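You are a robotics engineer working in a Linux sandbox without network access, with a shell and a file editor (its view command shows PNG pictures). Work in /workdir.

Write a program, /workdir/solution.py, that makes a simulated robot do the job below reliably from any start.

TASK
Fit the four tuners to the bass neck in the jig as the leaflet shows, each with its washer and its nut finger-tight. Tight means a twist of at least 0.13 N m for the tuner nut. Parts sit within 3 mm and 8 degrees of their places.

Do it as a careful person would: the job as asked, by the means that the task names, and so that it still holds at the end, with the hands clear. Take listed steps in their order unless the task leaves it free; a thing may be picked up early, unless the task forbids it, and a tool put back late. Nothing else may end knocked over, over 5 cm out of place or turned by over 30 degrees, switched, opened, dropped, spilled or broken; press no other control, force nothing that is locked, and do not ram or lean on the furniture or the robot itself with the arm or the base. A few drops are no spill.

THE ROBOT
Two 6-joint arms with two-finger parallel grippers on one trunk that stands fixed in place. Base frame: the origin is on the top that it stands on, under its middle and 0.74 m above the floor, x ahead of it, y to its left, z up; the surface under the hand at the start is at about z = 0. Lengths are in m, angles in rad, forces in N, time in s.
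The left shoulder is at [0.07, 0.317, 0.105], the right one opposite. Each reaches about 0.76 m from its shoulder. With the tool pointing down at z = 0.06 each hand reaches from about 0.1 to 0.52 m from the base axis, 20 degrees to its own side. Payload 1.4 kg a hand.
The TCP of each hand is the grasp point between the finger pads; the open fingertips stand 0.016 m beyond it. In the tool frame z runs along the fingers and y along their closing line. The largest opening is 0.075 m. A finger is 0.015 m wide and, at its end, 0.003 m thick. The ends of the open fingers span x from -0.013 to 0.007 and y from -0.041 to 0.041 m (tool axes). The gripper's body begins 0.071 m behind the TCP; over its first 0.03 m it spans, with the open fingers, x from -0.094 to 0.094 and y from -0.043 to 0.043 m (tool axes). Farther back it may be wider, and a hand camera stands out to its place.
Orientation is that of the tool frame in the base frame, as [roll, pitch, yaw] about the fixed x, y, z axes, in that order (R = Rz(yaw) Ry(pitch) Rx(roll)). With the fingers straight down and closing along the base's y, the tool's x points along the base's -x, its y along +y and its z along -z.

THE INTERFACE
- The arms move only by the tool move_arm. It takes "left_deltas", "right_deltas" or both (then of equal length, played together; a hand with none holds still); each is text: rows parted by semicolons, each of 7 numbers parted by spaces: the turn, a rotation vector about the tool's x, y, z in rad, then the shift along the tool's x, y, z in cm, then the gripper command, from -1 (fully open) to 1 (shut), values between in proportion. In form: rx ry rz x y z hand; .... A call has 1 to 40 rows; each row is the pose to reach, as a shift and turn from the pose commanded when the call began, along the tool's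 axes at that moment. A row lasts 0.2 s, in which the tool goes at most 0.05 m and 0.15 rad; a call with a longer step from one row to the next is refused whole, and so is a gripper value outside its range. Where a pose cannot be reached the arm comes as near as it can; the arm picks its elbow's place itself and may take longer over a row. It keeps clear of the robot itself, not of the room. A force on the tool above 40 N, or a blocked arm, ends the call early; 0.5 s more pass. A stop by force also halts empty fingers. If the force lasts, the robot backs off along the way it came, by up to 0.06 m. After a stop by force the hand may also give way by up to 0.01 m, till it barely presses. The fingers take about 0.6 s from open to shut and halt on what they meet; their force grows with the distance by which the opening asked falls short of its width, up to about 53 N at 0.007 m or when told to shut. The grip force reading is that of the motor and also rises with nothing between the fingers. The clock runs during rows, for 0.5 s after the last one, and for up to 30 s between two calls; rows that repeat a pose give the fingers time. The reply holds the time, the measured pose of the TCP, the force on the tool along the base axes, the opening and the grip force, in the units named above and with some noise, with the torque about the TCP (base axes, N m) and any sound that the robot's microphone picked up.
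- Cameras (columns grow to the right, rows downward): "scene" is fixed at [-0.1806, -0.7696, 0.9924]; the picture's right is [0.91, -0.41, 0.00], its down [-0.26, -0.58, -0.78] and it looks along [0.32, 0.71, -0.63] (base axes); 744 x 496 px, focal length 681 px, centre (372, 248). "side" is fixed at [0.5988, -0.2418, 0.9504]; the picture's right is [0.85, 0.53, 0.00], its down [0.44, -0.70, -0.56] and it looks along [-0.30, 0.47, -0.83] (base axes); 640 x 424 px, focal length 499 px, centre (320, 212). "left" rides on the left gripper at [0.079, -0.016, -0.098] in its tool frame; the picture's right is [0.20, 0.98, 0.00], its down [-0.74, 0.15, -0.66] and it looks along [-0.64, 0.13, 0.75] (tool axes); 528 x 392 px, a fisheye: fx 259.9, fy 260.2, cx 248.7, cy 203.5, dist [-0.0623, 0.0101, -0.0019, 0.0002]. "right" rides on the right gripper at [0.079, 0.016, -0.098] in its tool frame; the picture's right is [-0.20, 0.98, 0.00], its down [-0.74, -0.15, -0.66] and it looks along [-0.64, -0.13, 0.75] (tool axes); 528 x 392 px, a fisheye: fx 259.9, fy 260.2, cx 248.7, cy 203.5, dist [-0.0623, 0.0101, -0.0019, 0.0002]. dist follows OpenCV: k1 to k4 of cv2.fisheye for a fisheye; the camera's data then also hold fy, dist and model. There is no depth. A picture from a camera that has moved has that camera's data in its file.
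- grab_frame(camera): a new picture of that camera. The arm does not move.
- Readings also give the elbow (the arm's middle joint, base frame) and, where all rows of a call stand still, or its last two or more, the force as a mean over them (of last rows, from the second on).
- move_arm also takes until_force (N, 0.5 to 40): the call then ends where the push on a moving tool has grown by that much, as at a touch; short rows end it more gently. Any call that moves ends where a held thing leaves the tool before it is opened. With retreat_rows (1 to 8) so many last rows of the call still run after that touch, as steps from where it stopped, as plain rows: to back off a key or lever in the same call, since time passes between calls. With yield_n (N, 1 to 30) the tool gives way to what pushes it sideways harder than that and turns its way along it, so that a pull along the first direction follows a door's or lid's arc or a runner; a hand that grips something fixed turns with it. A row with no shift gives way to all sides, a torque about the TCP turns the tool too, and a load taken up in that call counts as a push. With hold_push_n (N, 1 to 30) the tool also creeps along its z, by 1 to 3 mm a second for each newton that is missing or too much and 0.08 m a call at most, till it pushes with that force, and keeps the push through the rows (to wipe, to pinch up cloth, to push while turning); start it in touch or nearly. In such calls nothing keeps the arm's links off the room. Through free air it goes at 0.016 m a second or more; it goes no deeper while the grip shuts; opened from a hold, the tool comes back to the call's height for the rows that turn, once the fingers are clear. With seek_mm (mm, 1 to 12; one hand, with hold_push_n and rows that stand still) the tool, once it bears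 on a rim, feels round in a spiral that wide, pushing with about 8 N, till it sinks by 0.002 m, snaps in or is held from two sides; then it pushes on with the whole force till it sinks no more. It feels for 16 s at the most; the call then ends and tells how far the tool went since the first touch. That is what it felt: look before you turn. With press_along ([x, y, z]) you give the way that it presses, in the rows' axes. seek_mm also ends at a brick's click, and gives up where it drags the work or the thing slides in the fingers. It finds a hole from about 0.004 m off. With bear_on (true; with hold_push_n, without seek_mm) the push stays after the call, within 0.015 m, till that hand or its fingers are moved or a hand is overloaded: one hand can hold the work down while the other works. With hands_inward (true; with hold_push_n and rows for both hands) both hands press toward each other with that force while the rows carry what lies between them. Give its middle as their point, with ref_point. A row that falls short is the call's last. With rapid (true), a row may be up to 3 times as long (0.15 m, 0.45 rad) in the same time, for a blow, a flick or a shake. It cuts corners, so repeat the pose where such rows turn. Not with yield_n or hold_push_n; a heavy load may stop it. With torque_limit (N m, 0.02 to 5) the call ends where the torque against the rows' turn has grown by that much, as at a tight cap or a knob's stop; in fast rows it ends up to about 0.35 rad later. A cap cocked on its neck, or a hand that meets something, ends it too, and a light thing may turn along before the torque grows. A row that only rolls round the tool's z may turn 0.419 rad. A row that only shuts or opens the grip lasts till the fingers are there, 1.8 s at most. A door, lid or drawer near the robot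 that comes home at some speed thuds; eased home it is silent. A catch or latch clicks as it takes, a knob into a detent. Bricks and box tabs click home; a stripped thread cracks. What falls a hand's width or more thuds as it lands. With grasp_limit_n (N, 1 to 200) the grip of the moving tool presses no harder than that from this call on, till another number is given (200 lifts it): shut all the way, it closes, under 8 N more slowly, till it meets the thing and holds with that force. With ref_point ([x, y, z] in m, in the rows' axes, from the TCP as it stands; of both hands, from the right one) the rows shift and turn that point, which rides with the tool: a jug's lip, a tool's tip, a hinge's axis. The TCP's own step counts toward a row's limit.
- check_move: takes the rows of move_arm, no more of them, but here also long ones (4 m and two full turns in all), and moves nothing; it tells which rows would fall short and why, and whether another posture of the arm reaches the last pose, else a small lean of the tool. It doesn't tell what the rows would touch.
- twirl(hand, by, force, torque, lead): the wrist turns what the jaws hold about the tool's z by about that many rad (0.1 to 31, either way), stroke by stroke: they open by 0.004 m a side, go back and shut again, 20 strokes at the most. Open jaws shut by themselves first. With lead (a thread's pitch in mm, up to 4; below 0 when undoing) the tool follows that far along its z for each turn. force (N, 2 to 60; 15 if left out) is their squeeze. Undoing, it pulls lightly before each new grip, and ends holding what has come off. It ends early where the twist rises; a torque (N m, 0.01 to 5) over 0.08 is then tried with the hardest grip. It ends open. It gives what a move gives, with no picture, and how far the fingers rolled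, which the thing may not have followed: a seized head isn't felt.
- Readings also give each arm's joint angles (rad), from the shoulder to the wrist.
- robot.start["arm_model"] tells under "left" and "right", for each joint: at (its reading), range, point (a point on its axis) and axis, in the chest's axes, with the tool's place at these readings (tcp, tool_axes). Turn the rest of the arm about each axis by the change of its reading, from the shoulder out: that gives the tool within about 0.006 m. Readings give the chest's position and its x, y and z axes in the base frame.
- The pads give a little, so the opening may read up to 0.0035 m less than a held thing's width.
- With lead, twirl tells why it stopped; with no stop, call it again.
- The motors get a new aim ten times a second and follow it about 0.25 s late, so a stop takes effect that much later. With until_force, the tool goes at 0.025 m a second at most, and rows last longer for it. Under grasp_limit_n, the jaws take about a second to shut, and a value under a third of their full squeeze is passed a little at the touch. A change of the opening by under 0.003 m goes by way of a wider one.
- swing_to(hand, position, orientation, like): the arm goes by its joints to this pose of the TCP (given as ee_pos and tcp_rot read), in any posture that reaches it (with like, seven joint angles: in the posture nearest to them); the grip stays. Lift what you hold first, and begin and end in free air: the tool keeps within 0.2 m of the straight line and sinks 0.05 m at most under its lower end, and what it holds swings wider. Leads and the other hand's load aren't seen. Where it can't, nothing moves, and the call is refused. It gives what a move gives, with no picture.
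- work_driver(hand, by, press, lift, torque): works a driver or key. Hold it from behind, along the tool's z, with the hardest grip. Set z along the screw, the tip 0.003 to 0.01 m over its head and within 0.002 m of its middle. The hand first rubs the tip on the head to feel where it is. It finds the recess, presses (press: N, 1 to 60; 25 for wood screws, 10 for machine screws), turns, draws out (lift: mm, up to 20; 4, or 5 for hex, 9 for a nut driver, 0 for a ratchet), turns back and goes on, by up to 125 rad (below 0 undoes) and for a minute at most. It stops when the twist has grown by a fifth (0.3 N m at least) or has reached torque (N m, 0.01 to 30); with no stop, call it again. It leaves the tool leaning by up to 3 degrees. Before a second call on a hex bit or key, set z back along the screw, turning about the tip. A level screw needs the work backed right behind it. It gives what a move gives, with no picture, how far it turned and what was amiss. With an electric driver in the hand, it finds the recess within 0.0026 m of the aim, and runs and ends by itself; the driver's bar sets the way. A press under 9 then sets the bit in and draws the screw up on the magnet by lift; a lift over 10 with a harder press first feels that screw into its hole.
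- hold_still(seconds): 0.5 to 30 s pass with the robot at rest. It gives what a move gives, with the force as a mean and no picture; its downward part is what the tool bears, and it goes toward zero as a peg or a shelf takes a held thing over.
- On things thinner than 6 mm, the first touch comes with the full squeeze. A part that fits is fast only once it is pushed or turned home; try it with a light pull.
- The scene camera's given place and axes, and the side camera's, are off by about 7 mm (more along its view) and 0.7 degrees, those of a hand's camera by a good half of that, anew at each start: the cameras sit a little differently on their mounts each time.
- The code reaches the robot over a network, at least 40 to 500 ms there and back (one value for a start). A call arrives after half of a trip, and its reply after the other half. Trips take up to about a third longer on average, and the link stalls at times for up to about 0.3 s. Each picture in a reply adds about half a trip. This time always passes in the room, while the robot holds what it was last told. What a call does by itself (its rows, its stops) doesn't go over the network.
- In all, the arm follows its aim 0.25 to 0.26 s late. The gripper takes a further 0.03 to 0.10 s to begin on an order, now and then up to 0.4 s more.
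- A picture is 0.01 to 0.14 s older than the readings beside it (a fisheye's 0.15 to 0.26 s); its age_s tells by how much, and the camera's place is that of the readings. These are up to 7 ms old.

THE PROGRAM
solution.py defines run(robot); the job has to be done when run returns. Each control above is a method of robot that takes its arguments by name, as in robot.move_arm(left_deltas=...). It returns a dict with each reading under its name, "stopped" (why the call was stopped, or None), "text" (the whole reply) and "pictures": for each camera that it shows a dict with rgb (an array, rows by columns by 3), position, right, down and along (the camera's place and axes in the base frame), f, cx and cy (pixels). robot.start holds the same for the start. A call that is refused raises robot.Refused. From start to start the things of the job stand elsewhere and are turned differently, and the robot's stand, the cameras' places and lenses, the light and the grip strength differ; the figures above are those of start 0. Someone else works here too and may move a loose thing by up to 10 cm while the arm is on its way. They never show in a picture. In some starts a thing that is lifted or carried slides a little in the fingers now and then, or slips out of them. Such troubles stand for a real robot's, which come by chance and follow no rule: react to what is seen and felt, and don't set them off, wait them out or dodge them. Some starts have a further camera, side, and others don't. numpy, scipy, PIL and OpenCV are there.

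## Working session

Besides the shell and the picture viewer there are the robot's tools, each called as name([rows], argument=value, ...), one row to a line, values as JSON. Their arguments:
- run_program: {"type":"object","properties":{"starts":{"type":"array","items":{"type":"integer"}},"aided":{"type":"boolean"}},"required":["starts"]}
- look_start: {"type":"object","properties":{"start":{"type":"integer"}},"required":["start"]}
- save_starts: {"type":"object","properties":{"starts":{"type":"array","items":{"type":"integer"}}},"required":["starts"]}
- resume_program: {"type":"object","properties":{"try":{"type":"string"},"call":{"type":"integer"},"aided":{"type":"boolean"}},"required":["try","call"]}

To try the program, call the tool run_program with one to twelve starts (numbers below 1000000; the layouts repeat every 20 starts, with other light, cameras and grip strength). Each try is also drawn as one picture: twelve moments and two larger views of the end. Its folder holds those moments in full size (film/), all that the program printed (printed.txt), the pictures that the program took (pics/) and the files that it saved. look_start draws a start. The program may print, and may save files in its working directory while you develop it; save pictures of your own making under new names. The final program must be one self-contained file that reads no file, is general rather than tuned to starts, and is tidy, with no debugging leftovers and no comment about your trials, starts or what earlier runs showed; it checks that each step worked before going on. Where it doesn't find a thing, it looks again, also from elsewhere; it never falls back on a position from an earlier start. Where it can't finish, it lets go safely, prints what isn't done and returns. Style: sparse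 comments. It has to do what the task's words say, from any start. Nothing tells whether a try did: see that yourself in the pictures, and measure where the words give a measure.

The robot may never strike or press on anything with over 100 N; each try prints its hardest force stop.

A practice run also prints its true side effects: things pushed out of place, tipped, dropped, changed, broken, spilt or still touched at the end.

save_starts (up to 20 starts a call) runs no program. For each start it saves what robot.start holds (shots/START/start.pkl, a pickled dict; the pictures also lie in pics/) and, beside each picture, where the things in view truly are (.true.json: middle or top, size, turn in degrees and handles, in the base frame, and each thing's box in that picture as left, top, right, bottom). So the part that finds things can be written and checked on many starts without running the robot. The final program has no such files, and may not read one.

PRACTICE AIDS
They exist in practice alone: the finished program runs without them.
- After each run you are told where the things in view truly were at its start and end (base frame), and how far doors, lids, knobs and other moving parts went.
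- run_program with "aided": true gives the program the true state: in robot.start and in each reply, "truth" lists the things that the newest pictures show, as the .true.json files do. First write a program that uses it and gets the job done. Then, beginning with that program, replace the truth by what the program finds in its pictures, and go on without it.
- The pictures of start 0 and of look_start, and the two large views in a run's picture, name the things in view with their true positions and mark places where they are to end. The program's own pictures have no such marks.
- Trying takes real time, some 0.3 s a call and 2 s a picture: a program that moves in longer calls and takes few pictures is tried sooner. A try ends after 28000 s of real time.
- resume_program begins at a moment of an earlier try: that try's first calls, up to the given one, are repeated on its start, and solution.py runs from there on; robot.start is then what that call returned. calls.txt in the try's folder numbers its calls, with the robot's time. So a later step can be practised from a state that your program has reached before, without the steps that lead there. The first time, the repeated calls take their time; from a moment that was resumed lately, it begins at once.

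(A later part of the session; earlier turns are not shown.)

```bash
cd /workdir; cat src/g_job.py
```

```text
# ---------------------------------------------------------------- the job

NECK_SEAT, OVER_POSTS, BALANCE, PEG_SPAN = .024, .088, .198, .052
TURN = 2 * np.pi
NUT_TURNS, NUT_TWIST = 6, .22  # from the top of the thread to the washer; N m beyond the wrist's friction


class Neck:
    name, width, weight, solids = 'neck', .049, 2.8, SOLIDS['neck']
    stuck = False


class Job(Hands):
    def __init__(self, robot):
        super().__init__(robot)
        self.checked, self.leeway, self.tight, self.board_places = False, .0016, set(), []

    @property
    def jig(self):
        return self.estimate.pose('jig')

    @property
    def board(self):
        return self.estimate.pose('board')

    def fitted(self, kind):
        return [part for part in self.parts if part.kind is kind and part.post is not None]

    def open_posts(self, kind):
        return sorted({0, 1, 2, 3} - {part.post for part in self.fitted(kind)})

    def missing(self):
        return [kind for kind in (Tuner, Washer, Nut) if len(self.loose(kind)) < len(self.open_posts(kind))]

    def peer(self, arm, u, v, z):
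        """Looks at the jig's head from above."""
        self.park(self.other(arm))
        arm.opening = .004
        self.rise(arm, at(self.jig, (u, v, z)), yaw_of(self.jig))
        return self.look(arm)

    # ------------------------------------------------------------ finding and tidying

    def lumps(self, views, spot):
        """Nuts that lean on something and mirror it too much to be made out; they still cover the table."""
        area, fixtures = np.repeat(spot[:2], 2) + [-.03, .0295, -.03, .0295], self.fixtures()
        grid = np.mgrid[area[0]:area[1]:MM, area[2]:area[3]:MM, 0:1].reshape(3, -1).T
        table, known = np.swapaxes([view.without(self.solids()).plan(view.table, area, .008, MM) for view in views], 0, 1)
        covered = ((table * known).max(0) < .5) & (known.sum(0) > 1)
        covered &= openness(grid, fixtures + self.solids()).reshape(covered.shape) > .002
        patches = zip(*cv2.connectedComponentsWithStats(covered.astype(np.uint8))[2:])
        places = [grid[0] + [y * MM, x * MM, 0] for (_, _, *sides, size), (x, y) in patches
                  if 130 < size < 480 and 9 < min(sides) and max(sides) < 28]
        return [Part(LeaningNut, flat(*p)) for p in places
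                if norm((p - spot)[:2]) < .012 and any(inside(solid, p, .02) for solid in fixtures)]

    def inspect(self, spots):
        """Looks closely at spots for a washer or nut that is missing."""
        for spot in spots:
            if {Washer, Nut} & set(self.missing()):
                log('inspect', spot / MM)
                views = self.look_round(spot, .05)
                if not self.admit(views, spot, [Washer, Nut, LeaningNut, UprightNut]):
                    self.parts += self.lumps(views, spot)

    def inspect_posts(self):
        """Finds a washer or nut that has come to sit on a post by itself."""
        kind = Washer if self.open_posts(Washer) else Nut
        views = self.look_round(self.jig[:3, 3], .11) if self.neck_on and kind in self.missing() else []
        for post in self.open_posts(kind) if views else ():
            seen = [self.round_post(view, post) for view in views]
            if kind is Washer:
                part = Part(Washer, self.on_post(post, 0)) if self.has_washer(seen, post) else None
            else:
                part = recognise(seen, self.on_post(post, 0)[:3, 3], Nut, self.on_post(post, .007)[2, 3])
            if part and apart(part.T, self.on_post(post, 0)) < .003:
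                part.post, part.arm, part.turned = post, self.fitter, 0
                part.heading = yaw_of(inv(self.on_post(post, 0)) @ part.T)
                self.parts.append(part)

    def seek(self):
        """Looks for missing parts: where they were lost, on the posts, at odd glints, and then everywhere."""
        while self.hints and self.missing():
            hint = self.hints.pop()
            log('seek', hint / MM)
            self.discover(self.look_round(hint, .12))
            self.glints.sort(key=lambda p: norm(p - hint))
        self.inspect_posts()
        self.inspect(self.glints[:4])
        if self.missing():
            self.survey()
            self.inspect(self.glints[:6])
        self.searched = self.undone()

    def awkward(self):
        """The parts that cannot be picked up as they lie, or are where a tuner or the neck is to go."""
        room, margin = (self.reserved()[2:], .014) if self.open_posts(Tuner) else (self.reserved(), .034)
        return [part for part in self.loose(Tuner) if part.stuck and not part.doubts] + [
            part for part in self.loose(Nut) + self.loose(Washer)
            if part.stuck or (not self.neck_on and abs(part.T[2, 3] - WASHER_SEAT) > .0005 and part.doubts < 2
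                              and any(inside(solid, part.middle, margin) for solid in room))]

    def tidy(self):
        part = self.awkward()[0]
        if issubclass(part.kind, Tuner):
            self.shift(part)
        elif part.stuck or not self.shift(part):
            self.rake(part)
        part.doubts += 1

    def key_room(self, board):
        """The room between the tuners' keys and the pegs of a board that stands so."""
        pegs = at(board, np.array([(s * u, v, 0) for u, v in PEGS for s in (1, -1)]) * MM)
        return openness(pegs, self.reserved()).min() - Washer.width / 2

    def board_goal(self, riders):
        """A place near its first one where the peg board is clear of the keys and of everything else."""
        start, home = self.board, self.board_places[0]
        others = self.fixtures(['jig', 'neck']) + [s for part in self.parts if part not in riders for s in part.solids()]

        def worth(T):
            rims = (at(nudged(start, way * gap(T, start)), board_shape()[:, :3]) for way in (.5, 1))
            free = sum(min(openness(rim, others).min(), -self.strangeness(rim).max(), .005) for rim in rims)
            return min(self.key_room(T), .012) + 2 * free - .1 * apart(T, home)

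        return max((flat(*shift) @ home for r in (.02, .028, .036) for shift in ring(r, 24)), key=worth)

    def drag_board(self):
        """Draws the peg board by two bare pegs out of the way of the tuners' keys."""
        self.board_places.append(self.board)
        riders = [part for part in self.loose(Loose) if inside(self.fixtures(['board'])[0], part.middle, .012)]
        goal, obstacles, points = self.board_goal(riders), self.obstacles(), hand_points(PEG_SPAN + SPARE)
        grasps = [flat(.019, v, .0095) @ fingertips(heading, 0) for v in (-.04, 0, .04) for heading in (0, np.pi)]
        effort, arm, grasp = min(((self.effort(arm, self.board @ grasp, points, obstacles, .04), arm, grasp)
                                  for arm in self.arms for grasp in grasps), key=lambda option: option[0])
        log('drag', arm.name, round(effort, 2), mm(gap(goal, self.board)), self.key_room(goal) / MM, grasp[:3, 3] / MM)
        if effort == np.inf:
            raise Trouble('there is no way to take hold of the peg board')
        self.park(self.other(arm))
        arm.opening = PEG_SPAN + SPARE
        self.travel(arm, raised(self.board @ grasp, .03))
        self.look(arm)
        arm.line(raised(self.board @ grasp, .008))
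        arm.settle(self.board @ grasp, .0015)
        arm.grip(0)
        log(' grip', arm.width / MM, arm.miss(self.board @ grasp) / MM, arm.force)
        if abs(arm.width - PEG_SPAN) > .005:
            raise Trouble('the fingers missed the pegs')
        self.parts = [part for part in self.parts if part not in riders]
        self.estimate.place('board', goal, None)
        arm.line(goal @ grasp, .15)
        log(' dragged', arm.miss(goal @ grasp) / MM, arm.force)
        arm.grip(PEG_SPAN + SPARE)
        self.withdraw(arm, .05)
        self.survey()

    # ------------------------------------------------------------ tuners

    def tipped(self, post, side, tip, short, z):
        """A tuner with one inner corner of its housing tipped down, `short` of that corner of its pocket."""
        corner = np.array([-12.2, 12.5 if side > 0 else -16.8, 0]) * MM
        turn = np.array([-6 * side, -7, 0]) * DEG * tip
        return self.pocket(post) @ frame(corner + [short, -side * short, z], turn) @ frame(-corner)

    def seat_tuner(self):
        """Tips one corner into the pocket, slides it home and lowers the rest."""
        posts, self.checked = self.open_posts(Tuner), False
        arm = self.fetch(Tuner, [self.pocket(post) for post in posts], .03)
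        part = arm.part
        efforts = {(post, side): sum(self.stance(arm, part, arm.hold, [T], .03)[0] for T in (
            self.pocket(post), self.tipped(post, side, 1, .0025, .002))) for post in posts for side in (-1, 1)}
        post, side = min(efforts, key=efforts.get)
        for _ in range(3):
            self.travel(arm, self.tipped(post, side, 1, .0025, .025) @ inv(arm.hold))
            if not self.check_hold(arm) and not self.fickle:
                raise Trouble('a tuner sits oddly in the fingers')
            inward, grasp = self.pocket(post)[:3, :3] @ (-1, side, 0), inv(arm.hold)
            arm.settle(self.tipped(post, side, 1, .0025, .007) @ grasp, .0012, arm.hold[:3, 3])
            for tip, short, z, sideways, downward in ((1, .0025, .001, 0, 1.5), (1, -.0007, .001, 2.5, 2),
                                                      (0, -.0007, 0, 2.5, 3)):
                arm.line(self.tipped(post, side, tip, short, z) @ grasp, .2, sideways * inward - downward * UP)
            arm.shake(arm.aim_for(arm.joints(self.pocket(post) @ grasp), -2 * UP), .6, 8)
            log(' home', post, side, mm(gap(inv(self.pocket(post)) @ part.T, np.eye(4))), arm.force)
            if part.T[2, 3] < POCKET_FLOOR + .0014:
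                break
            arm.line(raised(arm.tool, .015), .3)
            side = -side if efforts[post, -side] < np.inf else side
        else:
            raise Trouble('a tuner does not sink into its pocket')
        self.let_go(arm)
        part.T, part.post = self.pocket(post), post
        self.withdraw(arm, .082)

    def check_tuners(self):
        views = [self.peer(self.right, .005, v, .13) for v in (-.06, .05)]
        for part in self.fitted(Tuner):
            seen = [view.without(self.solids(part)) for view in views]
            T, agreement = best(agrees(seen, Part(Tuner, nudged(part.T, np.r_[shift, 0, 0, 0])), Tuner.spread,
                                       (5, 4, 3, 2, 2, 2), False) for shift in np.r_[ring(0, 1), ring(.003, 6)])
            log(' tuner', part.post, round(agreement, 2), mm(gap(inv(part.T) @ T, np.eye(4))))
            if part.doubts < 3 and (agreement < .5 or apart(T, part.T) > self.leeway):
                part.T, part.post, part.doubts = T, None, part.doubts + 1
        self.checked = not self.open_posts(Tuner)

    # ------------------------------------------------------------ the neck

    def neck_grasp(self, arm):
        """The tool pose on the neck's shaft with which the whole way is easiest."""
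        start, goal = self.estimate.pose('neck'), raised(self.jig, NECK_SEAT)
        way = start, raised(start, .055), raised(self.jig, OVER_POSTS), goal
        obstacles, points = Obstacles(self.fixtures(['jig', 'board']) + self.solids()), hand_points(Neck.width + SPARE)
        found = []
        for shift in (0, -.01, .01, -.02, .02):
            for pitch in np.arange(0, 46, 5) * DEG:
                grasp = flat(0, BALANCE + shift, .004) @ fingertips(-np.pi / 2, pitch)
                slack = min(room(arm.joints(T @ grasp)) for T in way)
                if slack > .05 and min(obstacles.clearance(at(T @ grasp, points)) for T in (start, goal)) > .002:
                    found.append((grasp, -2 * pitch - 40 * abs(shift) - 6 * max(.2 - slack, 0) - self.whim()))
        if not found:
            raise Trouble('there is no way to take hold of the neck')
        log('neck grasp', best(found)[1], best(found)[0][:3, 3] / MM, tilt_of(best(found)[0]) / DEG)
        return best(found)[0]

    def confirm_neck(self, arm):
        view = self.look(arm)
        view = view if 'neck' in view.agreed else self.look(arm)
        shaft = at(self.estimate.pose('neck'), [(u, v, .028) for u in (-.012, .012) for v in np.arange(.12, .24, .005)])
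        there = (sample(view.table, view.project(shaft)) * view.sees(shaft)).mean() < .2
        if 'neck' not in view.agreed and (view.agreed or not there):
            self.estimate.marks['neck'].shape = None
            raise Trouble('the neck is no longer where it was')

    def sight_neck(self, eye):
        """Measures how the neck lies in the left hand. Returns how far it has slid."""
        arm, view = self.left, self.picture(eye).without(eye.solids())
        guess, fits = arm.tool @ arm.hold, []
        for slide in (0, .007, .014, .021, -.007):
            fits.append(fit([view], neck_shape(True), raised(guess, -slide), (.005, .005, .01, .05, .03, .03),
                            (10, 8, 6, 4, 3, 2, 2)))
            if fits[-1][1] > .7:
                break
        T, agreement = best(fits)
        log(' neck', eye.name, round(agreement, 2), mm(gap(T @ flat(0, BALANCE), guess @ flat(0, BALANCE))),
            'on jig', mm(gap(inv(self.jig) @ T, np.eye(4))), arm.force)
        if agreement < .4 or not arm.holds:
            raise Trouble('the neck is not seen in the hand')
        arm.part.T, arm.hold = T, inv(arm.tool) @ T
        return norm(at(T, (0, BALANCE, 0)) - at(guess, (0, BALANCE, 0)))

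    def lift_neck(self):
        """Takes the neck at its balance, and again if it slides."""
        arm = self.left
        grasp = self.neck_grasp(arm)
        arm.opening = Neck.width + SPARE
        self.travel(arm, raised(self.estimate.pose('neck') @ grasp, .055))
        self.look(arm)
        arm.line(raised(self.estimate.pose('neck') @ grasp, .04))
        for _ in range(4):
            self.confirm_neck(arm)
            T = self.estimate.pose('neck') @ grasp
            arm.line(raised(T, .008))
            arm.settle(T, .002)
            self.look(arm)
            neck = Part(Neck, self.estimate.pose('neck'))
            hold = inv(arm.tool) @ neck.T
            arm.grip(0)
            log(' grip', arm.width / MM, arm.miss(T) / MM, arm.force)
            arm.carry(neck, hold)
            arm.line(raised(T, .025), .3)
            if self.sight_neck(arm) < .005:
                return
            arm.line(self.estimate.pose('neck') @ inv(arm.hold), .3)
            self.let_go(arm)
            self.estimate.place('neck', self.estimate.pose('neck'), neck_shape(True), (.003, .003, 1e-5, 1e-5, 1e-5, .02))
            self.withdraw(arm, .045)
        raise Trouble('the neck keeps sliding in the fingers')

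    def return_neck(self):
        arm, home, way = self.left, self.estimate.pose('neck'), []
        if apart(arm.part.T, self.jig) < .09:
            way += [raised(arm.part.T, OVER_POSTS - arm.part.T[2, 3]), self.jig @ flat(.11, 0, OVER_POSTS)]
        if apart(arm.part.T, home) > .02:
            way += [self.jig @ flat(.11, 0, .055), raised(home, .05)]
        for T in way + [home]:
            arm.line(arm.leaned(T @ inv(arm.hold), 0), .3)
        self.let_go(arm)

    def lower_neck(self, goal, within, tries):
        """Steers the headstock to a pose under the eye of the right hand; whether it got down that far."""
        arm = self.left
        log('level', gap(inv(self.jig) @ goal, np.eye(4))[:3] / MM)
        for _ in range(tries):
            arm.settle(goal @ inv(arm.hold), within, arm.hold[:3, 3], 2)
            self.sight_neck(self.right)
            if norm(gap(arm.part.T, goal)[:3] * [1, 1, .4]) < within:
                break
        return arm.part.T[2, 3] < goal[2, 3] + .008

    def sink_neck(self, over, *levels):
        """Lines the headstock up over a step in the posts and takes it down, a little aside if it hangs."""
        for aside in np.r_[ring(0, 2), ring(.001, 4, 0, np.pi / 2)]:
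            centre = self.jig @ frame(aside)
            self.lower_neck(raised(centre, over), .001, 3)
            if all(self.lower_neck(raised(centre, level), .002, 2) for level in levels):
                return
        self.leeway *= .75
        for part in self.fitted(Tuner):
            part.doubts = 2
        raise Trouble('the headstock has caught on a tuner')

    def fit_neck(self):
        arm, jig = self.left, self.jig
        self.peer(self.right, .035, -.01, .15)
        self.lift_neck()
        for places in ((raised(arm.part.T, .03), jig @ flat(.11, 0, .055)),
                       (jig @ flat(.11, 0, OVER_POSTS), raised(jig, OVER_POSTS))):
            up, over = (T @ inv(arm.hold) for T in places)
            arm.follow(arm.straight(up), arm.straight(over, up), pace=.4)
            self.sight_neck(arm)
        self.sight_neck(self.right)
        self.sink_neck(.072, .057)
        self.sink_neck(.051, .042, .032, .022)
        self.let_go(arm)
        self.estimate.place('neck', raised(jig, NECK_SEAT), neck_shape(False), (.001, .001, .001, .01, .01, .005))
        self.estimate.marks['jig'].shape, self.neck_on = None, True
        self.withdraw(arm, .075)
        views = [self.peer(self.right, .01, v, .13) for v in (.06, -.05)]
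        miss = gap(self.estimate.pose('neck'), raised(jig, NECK_SEAT))
        log(' neck at', mm(miss))
        if not any('neck' in view.agreed for view in views) or norm(miss[:3]) > .0045:
            self.estimate.marks['jig'].shape, self.estimate.marks['neck'].shape = jig_shape(), None
            self.neck_on = self.checked = False
            raise Trouble('the neck does not lie in the jig')

    # ------------------------------------------------------------ washers and nuts

    def on_post(self, post, z, yaw=0.):
        """The pose on a post at a height over the headstock."""
        return self.estimate.pose('neck') @ flat(*np.array(HOLES[post]) * MM, HEAD_TOP + z, yaw)

    def round_post(self, view, post):
        return view.without([at(self.on_post(post, 0), prism(polygon(5.5, 8), 0, 28) * MM)])

    def has_washer(self, views, post):
        face = at(self.on_post(post, 0), ring(.0102, 24, .002))
        bare = np.concatenate([sample(view.wood, view.project(face))[view.sees(face)] for view in views])
        log(' washer', post, len(bare), round(float(bare.mean()), 2) if len(bare) else None)
        return len(bare) > 4 and bare.mean() < .5

    def thread_on(self, kind, z, push):
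        """Brings a washer or a nut down a free post to a height."""
        post = self.open_posts(kind)[0]
        places = [self.on_post(post, .005, yaw) for yaw in np.arange(0, 360, 15) * DEG]
        arm = self.fetch(kind, places, .045)
        part = arm.part
        yaw = yaw_of(inv(self.on_post(post, 0)) @ self.stance(arm, part, arm.hold, places, .045)[1])
        self.travel(arm, self.on_post(post, .04, yaw) @ inv(arm.hold))
        self.check_hold(arm)
        grasp, point = inv(arm.hold), arm.hold[:3, 3]
        arm.settle(self.on_post(post, .034, yaw) @ grasp, .0012, point)
        arm.line(self.on_post(post, .016, yaw) @ grasp, .25)
        log(' post', post, mm(gap(part.T, self.on_post(post, .016, yaw))), arm.force)
        arm.settle(self.on_post(post, .013, yaw) @ grasp, .0007, point)
        for harder in (0, 1.5, 3):
            arm.shake(arm.aim_for(arm.joints(self.on_post(post, z, yaw) @ grasp), -(push + harder) * UP))
            log(' down', mm(gap(part.T, self.on_post(post, 0, yaw))), arm.force)
            if arm.holds and part.T[2, 3] < self.on_post(post, z + .003)[2, 3]:
                return arm, part, post
        raise Trouble(f'a {kind.name} has not gone down its post')

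    def fit_washer(self):
        arm, washer, post = self.thread_on(Washer, .005, 0)
        self.let_go(arm)
        self.withdraw(arm, .082)
        washer.T, washer.post = self.on_post(post, 0), post
        if not self.has_washer([self.round_post(self.look(arm), post)], post):
            self.lose(washer)
            raise Trouble('a washer is not seen on its post')

    def start_nut(self):
        arm, nut, post = self.thread_on(Nut, .008, 3)
        arm.carry(None)
        nut.post, nut.arm, nut.turned, nut.heading = post, arm, 0, yaw_of(self.tips(arm, post))

    def tips(self, arm, post):
        """Where the fingertips stand and head, seen from the foot of a post."""
        return inv(self.on_post(post, 0)) @ arm.tool @ frame(TIP) @ FLIP

    def astride(self, post, z, *headings):
        """Upright tool poses round a post, from one heading to another."""
        count = int(np.ptp(headings) / .15) + 1
        return [self.on_post(post, z) @ fingertips(h, 0) for h in np.linspace(headings[-1], headings[0], count, False)][::-1]

    def wrist_span(self, arm, post, heading):
        """The headings between which the hand can turn round a post, from the given one."""
        ends = [heading] * 2
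        for i, step in enumerate((-DEG, DEG)):
            for _ in range(270):
                T = self.astride(post, .005, ends[i] + 3 * step)[0]
                if room(arm.joints(T)) < .02 or arm.reach(at(T, CAMERA)) < .085:
                    break
                ends[i] += step
        return ends

    def tighten_nut(self):
        """Runs a nut down its thread in long strokes, then creeps on until it resists enough."""
        nut = next(nut for nut in self.fitted(Nut) if nut.post not in self.tight)
        arm, post, sixth, low, drags, creep = nut.arm, nut.post, TURN / 6, .0045, [.05], 0
        ahead = arm.outward(self.on_post(post, 0)[:3, 3]) - yaw_of(self.on_post(post, 0))
        heading = ahead + (1.1 + wrap(nut.heading - ahead - 1.1, sixth) if arm.opening > 0 else wrap(nut.heading - ahead))
        last, first = self.wrist_span(arm, post, heading)
        if arm.opening > 0:
            self.park(self.other(arm))
            arm.opening, heading = Nut.width + .014, first - (first - heading) % sixth
            self.travel(arm, self.astride(post, .04, heading)[0])
            self.look(arm)
            arm.line(self.astride(post, low, heading)[0])
        while nut.turned < (NUT_TURNS + 4) * TURN:
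            if heading < last + 5 * DEG or arm.opening > 0:
                arm.grip(Nut.width + .014)
                start, heading = heading, heading + (first - heading) // sixth * sixth
                arm.follow(self.astride(post, low, start, heading))
                arm.grip(0)
                if arm.width < Nut.width - .004:
                    self.lose(nut)
                    raise Trouble('a nut is not on its post')
            goal, limit = (heading - 4 * DEG, {}) if creep else (last, {'torque_limit': .15})
            try:
                arm.follow(self.astride(post, max(self.tips(arm, post)[2, 3], low - .001), heading, goal), push=-2 * UP, **limit)
                drags += [] if creep else [arm.twist]
            except Stopped as stop:
                if 'torque' not in str(stop):
                    raise
                goal, creep = last + (yaw_of(self.tips(arm, post)) - last + 1) % TURN - 1, 6
            nut.turned += heading - goal
            heading = nut.heading = goal
            twist = arm.twist - np.median(drags)
            log(' turn', round(nut.turned / TURN, 2), self.tips(arm, post)[:3, 3] / MM, arm.force, arm.twist, round(arm.width / MM, 1))
            if twist > NUT_TWIST and creep:
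                break
            creep = 5 if twist > .08 else max(creep - 1, 0)
        arm.grip(Nut.width + .014)
        self.withdraw(arm, .082)
        nut.T = self.on_post(post, Washer.height)
        if not (NUT_TURNS - 1.5) * TURN < nut.turned < (NUT_TURNS + 4) * TURN:
            raise Trouble('a nut does not run down its thread')
        self.tight.add(post)

    # ------------------------------------------------------------ one step after another

    def undone(self):
        counts = {'tuners to seat': len(self.open_posts(Tuner)), 'neck to fit': int(not self.neck_on),
                  'washers to put on': len(self.open_posts(Washer)), 'nuts to tighten': 4 - len(self.tight)}
        return ', '.join(f'{count} {what}' for what, count in counts.items() if count)

    def next_step(self):
        if self.ground is False or self.estimate.marks['neck'].shape is None:
            return self.survey
        if len(self.fitted(Nut)) > len(self.tight):
            return self.tighten_nut
        if self.missing() and self.searched != self.undone():
            return self.seek
        if self.open_posts(Tuner) and self.key_room(self.board) < .002 and len(self.board_places) < 3:
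            return self.drag_board
        if self.awkward():
            return self.tidy
        if self.neck_on:
            return self.fit_washer if self.open_posts(Washer) else self.start_nut
        if self.open_posts(Tuner):
            return self.seat_tuner
        return self.fit_neck if self.checked else self.check_tuners

    def recover(self):
        """Lays down what the hands hold and draws them back."""
        self.searched = None
        for arm in self.arms:
            part = arm.part
            if part and part.kind is Neck:
                self.estimate.marks['neck'].shape, self.checked = None, False
            if arm.holds:
                self.return_neck() if part.kind is Neck else self.put_aside(arm)
            elif part:
                arm.carry(None)
                if part.kind is not Neck:
                    self.lose(part)
            if arm.opening == 0:
                arm.grip(min(arm.width + SPARE, OPEN))
            self.withdraw(arm, .09)

    def give_up(self, arm):
        """Lowers what a hand still holds until it rests, and lets go."""
        if arm.holds:
            with suppress(Stopped):
                arm.follow(arm.straight(raised(arm.tool, -arm.part.T[2, 3])), pace=.2, until_force=8)
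        if arm.opening == 0:
            arm.carry(None)
            arm.grip(min(arm.width + SPARE, OPEN))

    def work(self):
        steps, troubles, troubled = Counter(), Counter(), False
        while (troubled or self.undone()) and steps[self.undone()] < 40 + 3 * troubled:
            stage = self.undone()
            steps[stage], self.fickle = steps[stage] + 1, min(.4 * troubles[stage], 1.2)
            try:
                step = self.recover if troubled else self.next_step()
                step()
                troubled = False
                mark(self, step.__name__)
                log('parts', *(f'{p.kind.__name__[0]}{(p.middle / MM).round().astype(int)}' for p in self.parts if p.post is None)) if step.__name__ in ('survey', 'seek') else 0  # log
            except Trouble as trouble:
                print(f'Trouble: {trouble}.')
                troubles[stage], troubled = troubles[stage] + 1, True
        for arm in self.arms:
            try:
                self.give_up(arm)
                self.park(arm)
            except Trouble as trouble:
                print(f'Trouble: {trouble}.')
        print(f'Not done: {self.undone()}.' if self.undone() else 'All four tuners are fitted.')


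def run(robot):
    job = Job(robot)
    job.wake()
    job.work()
```

```bash
cd /workdir; cat src/b_wparts.py src/e_bench.py; cat tmp/f4.py; cat tmp/hook_drop.py
```

```text
# ---------------------------------------------------------------- the small parts (mm)
# A part's origin is the middle of its underside; a tuner's is under its post, with x along the key.

def upward(corners, z, hole=0., cell=3.5):
    """Points spread over a level face: place, normal, area."""
    corners = np.array(corners, np.float32)
    grid = np.mgrid[-60:60:cell, -60:60:cell].reshape(2, -1).T
    return np.array([(x * MM, y * MM, z * MM, 0, 0, 1, cell ** 2) for x, y in grid
                     if cv2.pointPolygonTest(corners, (x, y), True) > .8 and np.hypot(x, y) > hole])


def sides(corners, z0, z1, cell=4.5):
    """The same for the sides of a prism."""
    levels = np.linspace(z0, z1, 2 * int((z1 - z0) / cell) + 3)[1::2]
    rows = []
    for a, b in zip(corners, np.roll(corners, -1, 0)):
        n = int(norm(b - a) / cell) + 1
        points = np.vstack([edge([*a, z], [*b, z], n, METAL, trim=0) for z in levels])
        rows.append(np.c_[points[:, :3], points[:, 6:9], np.full(len(points), norm(b - a) * (z1 - z0) / len(points))])
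    return np.vstack(rows)


def band(r, n, z, normal, area, phase=0.):
    return np.c_[ring(r, n, z, phase) * MM, np.broadcast_to(normal, (n, 3)), np.full(n, area / n)]


def polygon(r, n):
    return ring(r, n)[:, :2]


class Loose:
    spread, insets, pitches, stuck = (.003, .003, 1e-5, 1e-5, 1e-5, .1), (0,), (-10, 0, 10), False
    rakes, rake_height = np.vstack([ring(r, 24) for r in (.008, .014, .02, .026)]), .001


class Tuner(Loose):
    name, width, height, grip, leeway, weight = 'tuner', .0135, .054, .021, .003, .9
    turns, slides, insets = np.arange(0, 360, 10) * DEG, np.arange(0, .031, .005), (0, .0007, .0014)
    housing = box(-12.2, 12.2, -16.8, 12.5)
    paddle = np.array([(32, -17.1), (44.3, -25), (53.1, -19), (53.1, -3), (44.3, 3), (32, -4.9)])
    solids = [prism(housing, 0, 11), prism(np.r_[paddle[1:5], [(12, -8.4), (12, -13.6)]], 2, 9.5),
              np.r_[ring(7.3, 8, 11), ring(7.3, 8, 34), ring(5, 8, 54)]]
    shape = np.r_[outline(housing, 10.5, 9, METAL, (-1, .05)),
                  outline(box(-11.8, 11.8, -16.4, 12.1), 10.5, 9, METAL, (.25, 1), weight=.4),
                  outline(paddle, 9.3, (5, 4, 5, 4, 5, 0), METAL, (-1, .05), trim=.15),
                  outline(paddle, 9.3, (5, 4, 5, 4, 5, 0), METAL, (.25, 1), trim=.15, weight=.4),
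                  circle(0, 0, 53.4, 4.7, 12, METAL, (-1, 0))]
    faces = np.r_[upward(housing, 10.5, 8), upward(paddle, 9.3), upward(box(13, 32, -13.6, -8.4), 8)]
    gleam, guesses = 200, [[flat(0, 0, 0, yaw) @ flat(*end) for yaw in np.arange(0, 360, 7.5) * DEG]
                           for end in ((-.0425, .011), (0, .002))]


def resting(turn):
    """The pose of a tuner that is turned so and touches the table, with its housing over the origin."""
    T = frame(turn=turn) @ flat(0, 0, -.008)
    return raised(T, -at(T, np.vstack(Tuner.solids) * MM)[:, 2].min())


class LeaningTuner(Tuner):
    spread, stuck, grip, slides, insets = (.003, .003, .003, .12, .12, .1), True, .026, (0,), (.0007,)
    guesses = [[flat(0, 0, 0, yaw * DEG) @ resting(turn) for yaw in range(0, 360, 10) for turn in turns]
               for turns in (ring(.22, 6), ring(.45, 8))]


class FallenTuner(LeaningTuner):
    """It lies on one side of its housing and on the tip of its post."""
    faces = np.r_[Tuner.faces, sides(Tuner.housing, 0, 11), sides(Tuner.paddle, 2, 9.5), sides(polygon(6.8, 8), 11, 34),
                  sides(polygon(4.8, 8), 34, 54), sides(box(12, 32, -13.6, -8.4), 3, 8)]
    gleam, guesses = 280, [[flat(0, 0, 0, yaw) @ resting(turn) for yaw in np.arange(0, 360, 7.5) * DEG]
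                           for turn in ((-1.74, 0, 0), (1.85, -.25, 0), (0, -1.74, 0))]


class Washer(Loose):
    name, width, height, grip, leeway, weight = 'washer', .025, .002, -.003, .0016, 0
    turns, slides = np.arange(0, 360, 10) * DEG, (0, .002)
    solids = [prism(polygon(12.8, 12), 0, 2)]
    shape = np.r_[circle(0, 0, 2, 12.5, 28, METAL), circle(0, 0, 2, 7.7, 16, METAL, NEAR, .5, True)]
    faces = np.r_[band(9, 12, 2, (0, 0, 1), 135), band(11.3, 12, 2, (0, 0, 1), 165, .26)]
    gleam, guesses = 90, [[np.eye(4)]]


class Nut(Loose):
    name, width, height, grip, leeway, weight = 'nut', .019, .007, .0012, .0016, .1
    turns, pitches, slides, rake_height = np.arange(0, 360, 60) * DEG, (0,), (0, .003), .0045
    solids = [prism(polygon(11, 6), 0, 7)]
    shape = np.r_[outline(polygon(10.9, 6), 7, 5, METAL, trim=.12), circle(0, 0, 7, 7.1, 18, METAL, inward=True)]
    faces = np.vstack([band(r, 6, z, (0, 0, z / 3.5 - 1), 40, phase * DEG)
                       for z in (0, 7) for r, phase in ((9.3, 0), (8.3, 15), (8.3, 30), (8.3, 45))]
                      + [band(9.9, 6, z, ring(1, 6, 0, 30 * DEG), 115, phase * DEG)
                         for z in (2, 5) for phase in (15, 45)])
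    gleam, guesses = 40, [[flat(0, 0, 0, yaw) for yaw in np.arange(0, 60, 10) * DEG]]


class LeaningNut(Nut):
    spread, stuck, rake_height = (.002, .002, .001, .15, .15, .15), True, .003
    gleam, guesses = 15, [[flat(0, 0, .0085, way * DEG) @ frame(turn=(0, tilt * DEG, 0)) @ flat(0, 0, -.0035, spin * DEG)
                           for way in range(0, 360, 20) for spin in (0, 30)] for tilt in (30, 45, 60)]


class UprightNut(Nut):
    """It stands on one flat, with x through its hole, and shows the opposite one."""
    height, stuck, rake_height, rakes = .019, True, .012, ring(.018, 2)
    solids = [prism(box(-3.5, 3.5, -11, 11), 0, 19)]
    shape = outline(box(-3.5, 3.5, -5.4, 5.4), 19, (5, 7, 5, 7), METAL, trim=.15)
    faces = upward(box(-4, 4, -6, 6), 19, cell=1.5)
    spread = (.002, .002, .001, .1, .1, .15)
    gleam, guesses = 30, [[flat(0, 0, 0, yaw * DEG) @ frame(turn=(0, tilt * DEG, 0)) for yaw in range(0, 360, 15)]
                          for tilt in (0, 18)]


class Part:
    def __init__(self, kind, T):
        self.kind, self.T, self.source, self.stuck = kind, T, T, kind.stuck
        self.post, self.doubts, self.tries, self.moves = None, 0, 0, 0

    def solids(self):
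        return [at(self.T, solid * MM) for solid in self.kind.solids]

    @property
    def middle(self):
        return at(self.T, (0, 0, self.kind.height / 2))


def shine(views, kind, poses):
    """For each pose, the bright metal (mm2) that it explains less what it wrongly expects, and all it expects."""
    X = kind.faces[:, :3] @ poses[:, :3, :3].transpose(0, 2, 1) + poses[:, None, :3, 3]
    normal = kind.faces[:, 3:6] @ poses[:, :3, :3].transpose(0, 2, 1)
    gain = total = 0
    for view in views:
        ray = view.eye - poses[0, :3, 3]
        facing = normal @ ray / norm(ray)
        mirrors_sky = 2 * facing * normal[..., 2] - ray[2] / norm(ray) > 0
        uv = view.project(X)
        area = kind.faces[:, 6] * np.maximum(facing, 0) * mirrors_sky * sample(view.clear, uv)
        gain, total = gain + (area * (2 * sample(view.metal, uv) - 1)).sum(1), total + area.sum(1)
    return gain / len(views), total / len(views)


def nearest(views, p, count):
    views = [view for view in views if norm(view.eye - p) < .4 and view.eye[2] - p[2] > .55 * norm(view.eye - p)
             and view.sees(p + ring(.012, 8)).mean() > .8]
    return sorted(views, key=lambda view: norm(view.eye - p) ** 2 / (view.eye[2] - p[2]))[:count]


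def glints(views, cell=.002):
    """Places where a patch of bright metal stands alone, the clearest first."""
    total = count = 0
    for view in views:
        metal, known = (layer.astype(np.float32) for layer in view.plan(view.metal, AREA, .011, cell))
        inner, outer = (cv2.GaussianBlur(metal * known, (0, 0), r / cell) for r in (.007, .016))
        total, count = total + (inner - outer) * known, count + known
    mean = (total / np.maximum(count, 1)).astype(np.float32)
    i, j = np.nonzero((mean > .07) & (mean == cv2.dilate(mean, np.ones((9, 9)))))
    return np.c_[AREA[0] + i * cell, AREA[2] + j * cell, 0 * i + .011][np.argsort(-mean[i, j])]


def vanished(views, part):
    points = at(part.T, part.kind.faces[:, :3])
    return any(sample(view.table, view.project(points)).mean() > .85 for view in nearest(views, part.middle, 1))


def shrunk(shape, inset):
    """Rounded edges make an outline look smaller in some lights."""
    shape, low = shape.copy(), shape[:, 2] < .02
    shape[low, :3] += inset * (.3 * UP - shape[low, 6:9])
    return shape


def gleaming(views, part):
    """Slides a part onto the bright metal. Returns the pose and how well that bears it out."""
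    T = part.T
    for step in (.002, .001, .0005):
        poses = np.array([nudged(T, step * np.r_[x, y, 0, 0, 0, 25 * a]) for x, y, a in product(range(-2, 3), repeat=3)])
        gain, total = shine(views, part.kind, poses)
        T = poses[gain.argmax()]
    return T, gain.max() / max(total[gain.argmax()], part.kind.gleam)


def agrees(views, part, spread, reaches=(4, 3, 2, 2), lit=True):
    """Moves a part onto its edges. Returns the pose and how well edges and bright faces bear it out."""
    if part.kind is FallenTuner:
        return gleaming(views, part)
    if issubclass(part.kind, Tuner):
        views = [view.without([at(part.T, prism(polygon(6, 8), 11, 46) * MM)]) for view in views]
    T, agreement = best(fit(views, shrunk(part.kind.shape, inset), part.T, spread, reaches)
                        for inset in part.kind.insets)
    gain, total = shine(views, part.kind, T[None])
    return T, agreement * (not lit or gain[0] > .3 * total[0] > 0)


def recognise(views, spot, kind, z):
    """The part of this kind that best explains a glint, lying on the level z; None if none does."""
    merit, found = 0, None
    for guesses in kind.guesses:
        poses = flat(*spot[:2], z) @ np.array(guesses)
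        for step, reach in ((.003, .009), (.001, .002)):
            shifts = np.mgrid[-reach:reach + 1e-6:step, -reach:reach + 1e-6:step].reshape(2, -1).T
            poses = np.repeat(poses, len(shifts), 0)
            poses[:, :2, 3] += np.tile(shifts, (len(poses) // len(shifts), 1))
            gain = shine(views, kind, poses)[0]
            poses = poses[np.argsort(-gain)[:12]]
        if gain.max() > kind.gleam:
            part = Part(kind, poses[0])
            part.T, agreement = agrees(views, part, kind.spread)
            part.source, part.merit = part.T, np.sqrt(gain.max()) * agreement * (.85 if kind is LeaningTuner else 1)
            if tilt_of(part.T) < {LeaningNut: .25, LeaningTuner: .1}.get(kind, 0):
                continue
            if agreement > .5 and part.merit > merit and not vanished(views, part):
                merit, found = part.merit, part
    return found
# ---------------------------------------------------------------- the bench

SOLIDS = {'jig': [prism(JIG_HEAD, 0, 16), prism(JIG_BAR, 0, 10), prism(CRADLE, 0, 42)],
          'board': [prism(BOARD, 0, 8)] + [prism(polygon(6.5, 8) + (s * u, v), 8, 20 if s > 0 else 16)
                                             for u, v in PEGS for s in (1, -1)],
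          'neck': [prism(HEAD, 0, 14), prism([(-21, 80), (21, 80), (28, 454), (-28, 454)], 0, 31)]}


CELL = .004


def footprint(solid):
    return cv2.convexHull(solid[:, :2].astype(np.float32))


def inside(solid, p, margin=0.):
    return cv2.pointPolygonTest(footprint(solid), (float(p[0]), float(p[1])), True) > -margin


def cells(points):
    return (np.asarray(points)[..., 1::-1] - (AREA[2], AREA[0])) / CELL


class Bench:
    """The robot's two arms and what they have seen."""

    def __init__(self, robot):
        self.robot, self.estimate = robot, Estimate()
        self.arms = self.right, self.left = Arm(self, 'right'), Arm(self, 'left')
        self.parts, self.ground, self.neck_on = [], False, False
        self.hints, self.glints, self.surveys, self.searched, self.fickle = [], [], 0, None, 0

    def call(self, name, **arguments):
        try:
            reply = getattr(self.robot, name)(**arguments)
        except self.robot.Refused as refusal:
            raise Trouble(f'a move was refused: {refusal}') from None
        for arm in self.arms:
            arm.note(reply)
            if arm.part:
                arm.part.T = arm.tool @ arm.hold
        return reply

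    def whim(self):
        """A little chance in each choice, so that what went wrong is not tried the same way again."""
        return self.fickle * self.estimate.random.random()

    def picture(self, arm):
        return arm.take(self.robot.grab_frame(camera=arm.name)['pictures'][arm.name])

    def look(self, arm, view=None, seed=None):
        view = (view or self.picture(arm)).without(arm.solids())
        masked = view.without(self.solids())
        before = arm.tool  # log
        view.agreed = self.estimate.update(arm, masked, seed=seed)
        if not view.agreed and 'jig' in masked.missed and seed is None:
            seed, score = search([view], 'jig', .012)
            if score > .35:
                view.agreed = self.estimate.update(arm, masked, seed=seed)
        view.T, view.missed = masked.T, masked.missed
        log('look', arm.name, view.agreed, view.missed or '', mm(gap(arm.tool, before)))
        return view

    def fixtures(self, names=tuple(SOLIDS)):
        return [at(self.estimate.pose(name), solid * MM) for name in names for solid in SOLIDS[name]
                if self.estimate.marks[name].origin is not None]

    def feet(self):
        return [arm.foot * [1, 1, 0] + prism(box(-40, 36, -102, 102), 0, 8) * MM for arm in self.arms]

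    def floors(self, p, kind):
        """The heights at which a part of this kind may lie near p."""
        jig, board = self.fixtures(['jig']), self.fixtures(['board'])
        if kind is Washer and any(inside(peg, p, .004) for peg in board[1::2]):
            return [WASHER_SEAT]
        if issubclass(kind, Tuner):
            return [0] + [solid[:, 2].max() for solid in jig[:2] if inside(solid, p, .015)]
        grounds = jig[:2] + board[:1] + self.fixtures(['neck'])[:self.neck_on]
        if kind.stuck:
            return [0] * any(inside(solid, p, .025) or kind is UprightNut for solid in self.fixtures())
        under = max((solid[:, 2].max() for solid in grounds if inside(solid, p, -.005)), default=0)
        return {max(solid[:, 2].max(), under) for solid in grounds if inside(solid, p, .008)} | {under}

    def chart(self, views):
        """Maps how far each place lies inside ground that is neither table nor a known thing."""
        for view in views:
            table, known = view.plan(view.table, AREA, 0, CELL)
            self.ground = self.ground | ((table > .5) & known)
        ground = self.ground.astype(np.uint8)
        for solid in self.fixtures() + self.feet():
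            cv2.fillConvexPoly(ground, cv2.convexHull(cells(solid).round().astype(np.int32)), 1)
        ground = cv2.morphologyEx(ground, cv2.MORPH_CLOSE, cv2.getStructuringElement(cv2.MORPH_ELLIPSE, (11, 11)))
        ground[[0, -1]] = ground[:, [0, -1]] = 0
        self.strange = CELL * (cv2.distanceTransform(1 - ground, cv2.DIST_L2, 5)
                               - cv2.distanceTransform(ground, cv2.DIST_L2, 5))

    def strangeness(self, points):
        return sample(self.strange, np.clip(cells(points), 0, np.array(self.strange.shape[::-1]) - 1)).ravel()

    def solids(self, skip=None):
        return [solid for part in self.parts if part is not skip for solid in part.solids()]

    def possible(self, part):
        """Whether a part can lie so: on the table or borne by the jig, and not inside anything."""
        solids, kind = part.solids(), part.kind
        taken = self.solids() + self.fixtures(['neck', 'board'] if kind is Tuner else ['neck'])[self.neck_on:]
        if issubclass(kind, Tuner):
            points = np.vstack(solids)
            borne = points[:, 2].min() < .006 or any(inside(solid, solids[0].mean(0)) for solid in self.fixtures())
            if not borne or self.strangeness(points).max() > .012:
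                return False
        return not any(inside(a, b.mean(0)) for a in taken for b in solids)

    def admit(self, views, spot, kinds, least=0):
        """Adds the part that lies at a spot, if there is one."""
        solids = self.solids()
        if any(inside(solid, spot, .004) for solid in solids):
            return None
        views = [view.without(solids) for view in nearest(views, spot, 3)]
        found = [recognise(views, spot, kind, z) for kind in kinds for z in self.floors(spot, kind) if views]
        for part in sorted(filter(None, found), key=lambda part: -part.merit):
            if part.merit > least and self.possible(part):
                self.parts.append(part)
                return part

    def discover(self, views):
        """Brings the list of parts up to date, and notes the glints that stay unexplained."""
        self.chart(views)
        views = [view.without(self.fixtures(['neck'])[1:]) for view in views]
        self.parts = [part for part in self.parts if part.post is not None or not vanished(views, part)]
        spots = [p for p in glints(views) if self.strangeness(p[None]) < -.008
                 and not any(inside(foot, p, .012) for foot in self.feet())]
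        for u, v in PEGS:
            self.admit(views, at(self.estimate.pose('board'), np.array([u, v, 15]) * MM), [Washer])
        for spot in spots:
            self.admit(views, spot, [Tuner], 17)
        for spot in spots:
            lacking = sum(issubclass(part.kind, Tuner) for part in self.parts) < 4
            self.admit(views, spot, [Tuner] + [LeaningTuner, FallenTuner] * lacking)
        for spot in spots:
            self.admit(views, spot, [Washer, Nut, LeaningNut])
        known = self.solids() + self.fixtures(['neck']) + self.fixtures(['jig'])[:1]
        self.glints = sorted((p for p in spots if not any(inside(solid, p, .008) for solid in known)),
                             key=lambda p: not any(inside(solid, p, .02) for solid in self.fixtures()))

    def lose(self, part):
        self.parts.remove(part)
        self.hints.append(part.middle)
        self.searched = None

    def other(self, arm):
        return self.left if arm is self.right else self.right

    def rise(self, arm, p, heading, level=.2):
        """Moves a hand to a place high over everything."""
        arm.anchor()
        start = arm.tool
        arm.follow([arm.leaned(raised(start, max(0, min(level, p[2]) - start[2, 3])))], [arm.leaned(down(p, heading))])

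    def park(self, arm):
        p = np.r_[arm.foot[:2] + np.minimum(arm.home[:2], (.27, 1)), .2]
        if norm(arm.tool[:3, 3] - p) > .03:
            self.rise(arm, p, 0)

    def find_jig(self, arm, places):
        """Looks from one place after another until the arm's camera is fitted to the jig."""
        for x, y in places:
            p = np.array([x, y, .17])
            self.rise(arm, p, arm.outward(p) / 2)
            view = self.picture(arm)
            self.estimate.update(arm, view, fingers=True)
            T, score = search([view.without(arm.solids())], 'jig', .012)
            log(arm.name, 'jig', T[:2, 3] / MM, round(score, 2))
            if score < .35:
                continue
            if self.estimate.marks['jig'].origin is None:
                self.estimate.place('jig', T, jig_shape(), [1e-5] * 6)
            view = self.look(arm, view, seed=T)
            if 'jig' in view.agreed:
                return view
        raise Trouble('the jig is not to be seen')

    def tour(self, arm, places):
        """Pictures from places over the jig; each survey takes them a little elsewhere."""
        arm.opening = .004
        aside, views = .025 * self.surveys % .07 * np.array([np.cos(2 * self.surveys), np.sin(2 * self.surveys), 0]), []
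        for u, v, heading in places:
            p = at(self.estimate.pose('jig'), (u, v, .16)) + aside
            p[0] = max(p[0], arm.foot[0] + .14)
            self.rise(arm, p, heading * DEG)
            views.append(self.look(arm))
        return views

    def locate(self, views):
        """Finds the neck and the peg board, unless their places are known."""
        for name, z, shape in (('neck', .02, neck_shape(True)), ('board', .008, board_shape())):
            if self.estimate.marks[name].shape is None:
                guess, reaches = search(views, name, z)[0], (10, 8, 6, 4, 3, 2, 2)
                T, agreement = fit(views, shape, guess, (.006, .006, 1e-5, 1e-5, 1e-5, .04), reaches)
                spread = .004, .004, 1e-5, 1e-5, 1e-5, .02
                log(name, T[:2, 3] / MM, round(agreement, 2))
                if agreement < .45 and name == 'neck':
                    T, agreement = best(fit(views, shape, raised(guess, z), (.01, .01, .01, .06, .15, .04), reaches)
                                        for z in (.01, .025, .04, .055))
                    spread = .002, .002, .002, .01, .02, .01
                    log(name, 'raised', T[:3, 3] / MM, round(agreement, 2))
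                if agreement > .45:
                    self.estimate.place(name, T, shape, spread)

    def survey(self):
        """Both hands look over the whole bench."""
        marks, first = self.estimate.marks, self.ground is False
        self.park(self.left)
        if first:
            self.find_jig(self.right, [(.26, -.1), (.26, 0), (.2, -.2), (.33, -.15)])
        marks['board'].shape = None
        if not self.neck_on:
            marks['neck'].shape = None
        self.locate(self.tour(self.right, [(0, 0, 0), (.12, .02, 0), (.06, .13, 20)]))
        views = self.tour(self.right, [(-.05, .13, 0), (.1, .11, 10), (.13, -.01, 0), (0, -.03, 0)])
        self.park(self.right)
        if first:
            places = at(self.estimate.pose('jig'), [(0, .12, 0), (.03, .07, 0), (-.04, .1, 0)])
            self.find_jig(self.left, places[:, :2])
        views += self.tour(self.left, [(.08, .22, -20), (-.06, .3, 0), (.09, .37, 0), (-.05, .47, 0), (.12, .5, 0)])
        self.locate(views)
        self.surveys += 1
        if marks['neck'].shape is None or marks['board'].origin is None:
            raise Trouble('the neck or the peg board is not to be seen')
        self.discover(views)

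    def wake(self):
        for arm in self.arms:
            self.estimate.update(arm, arm.take(self.robot.start['pictures'][arm.name]), fingers=True)
            arm.follow([arm.leaned(raised(arm.tool, .21 - arm.tool[2, 3]))])
import sys; sys.path.insert(0,'/workdir')
from rp import *
import core,time
for run,n in (('026_start1',306),('026_start5',177),('026_start7',212)):
    b=at_mark(run,n); b.fickle=0
    part=[p for p in b.parts if p.kind is FallenTuner][0]
    print(run,part.T[:3,3]*1000,'post',part.T[:3,2]*100,'key',part.T[:3,0]*100)
    obstacles = Obstacles(b.fixtures() + b.solids(part) + part.solids()[:2]); own_=Obstacles(part.solids()[:2]); oth=Obstacles(b.fixtures() + b.solids(part))
    points, p = hand_points(part.kind.width + SPARE), at(part.T, (0, 0, part.kind.grip))
    place = flat(*p[:2], max(p[2] - .008, part.solids()[0][:, 2].min() + .0015), np.arctan2(*part.T[1::-1, 2]))
    for arm in b.arms:
        for lean in (40,35,20,0,-20):
            o=[]
            for T in (place @ fingertips(0, -lean*DEG), place @ fingertips(np.pi, lean*DEG)):
                o.append(f'room {room(arm.joints(T)):.2f} cr {int(arm.cramped(T))} own {own_.clearance(at(T,points))*1000:.1f} oth {oth.clearance(at(T,points))*1000:.1f} e {b.effort(arm,T,points,obstacles,.05):.1f}')
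            print('  ',arm.name,lean,' | '.join(o))
    t=time.time(); spots=b.free_spots(part); print('spots',len(spots))
    for e,arm,T in b.post_grasps(part,(40,35),part)+b.post_grasps(part,range(-30,21,10),part)[:4]:
        r=b.resting_place(arm,part,inv(T)@part.T,spots); print('   ',round(e,2),arm.name,round(tilt_of(T)/DEG),None if r is None else r[:3,3]*1000,round(time.time()-t))

_work = Job.work
def work(self):
    import os
    if not hasattr(self, 'dropped'):
        self.dropped = True
        st = int(os.getcwd().split('start')[-1]); rng = np.random.default_rng(st)
        self.survey(); done = []
        for n, part in enumerate(self.loose(Tuner)[:3]):
            try:
                opts = sorted(((e, arm, T) for arm in self.arms for e, T in self.grasps(arm, part, [0])[:1]), key=lambda o: o[0])
                if not opts: continue
                e, arm, T = opts[0]
                self.pick(arm, part, T)
                for _ in range(3000):
                    if n == 2:
                        p = at(self.jig, (rng.choice([-1, 1]) * rng.uniform(.008, .035), rng.uniform(.1, .36), .035)); tilt = 0
                    else:
                        p = np.array([rng.uniform(.13, .42), rng.uniform(-.15, .35), rng.uniform(.04, .07)]); tilt = rng.uniform(.85, 1.15)
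                        if openness(p[None], self.fixtures() + self.solids(part))[0] < .045 or self.strangeness(p[None])[0] > -.06: continue
                    if any(norm((p - d)[:2]) < .12 for d in done) or arm.reach(p) > .45: continue
                    a = rng.uniform(0, TURN)
                    P = flat(*p, rng.uniform(0, TURN)) @ frame(turn=(tilt * np.cos(a), tilt * np.sin(a), 0))
                    if self.effort(arm, P @ inv(arm.hold), hand_points(.03), self.obstacles(part), .03) < 4.5: break
                log('DROP', p / MM, tilt / DEG)
                self.travel(arm, P @ inv(arm.hold))
                self.let_go(arm); self.withdraw(arm, .12); self.parts.remove(part); done.append(p)
                self.parts.append(Part(Tuner, flat(*p[:2]))); self.parts[-1].fake = True
            except Trouble as t:
                log('hook trouble', t); self.recover()
        self.parts = [p for p in self.parts if not hasattr(p, 'fake')]
        self.hints += done
        mark(self, 'drops')
    try: _work(self)
    except KeyboardInterrupt: log('STOPPED EARLY')
Job.work = work
def fit_neck(self): raise KeyboardInterrupt
Job.fit_neck = fit_neck
```

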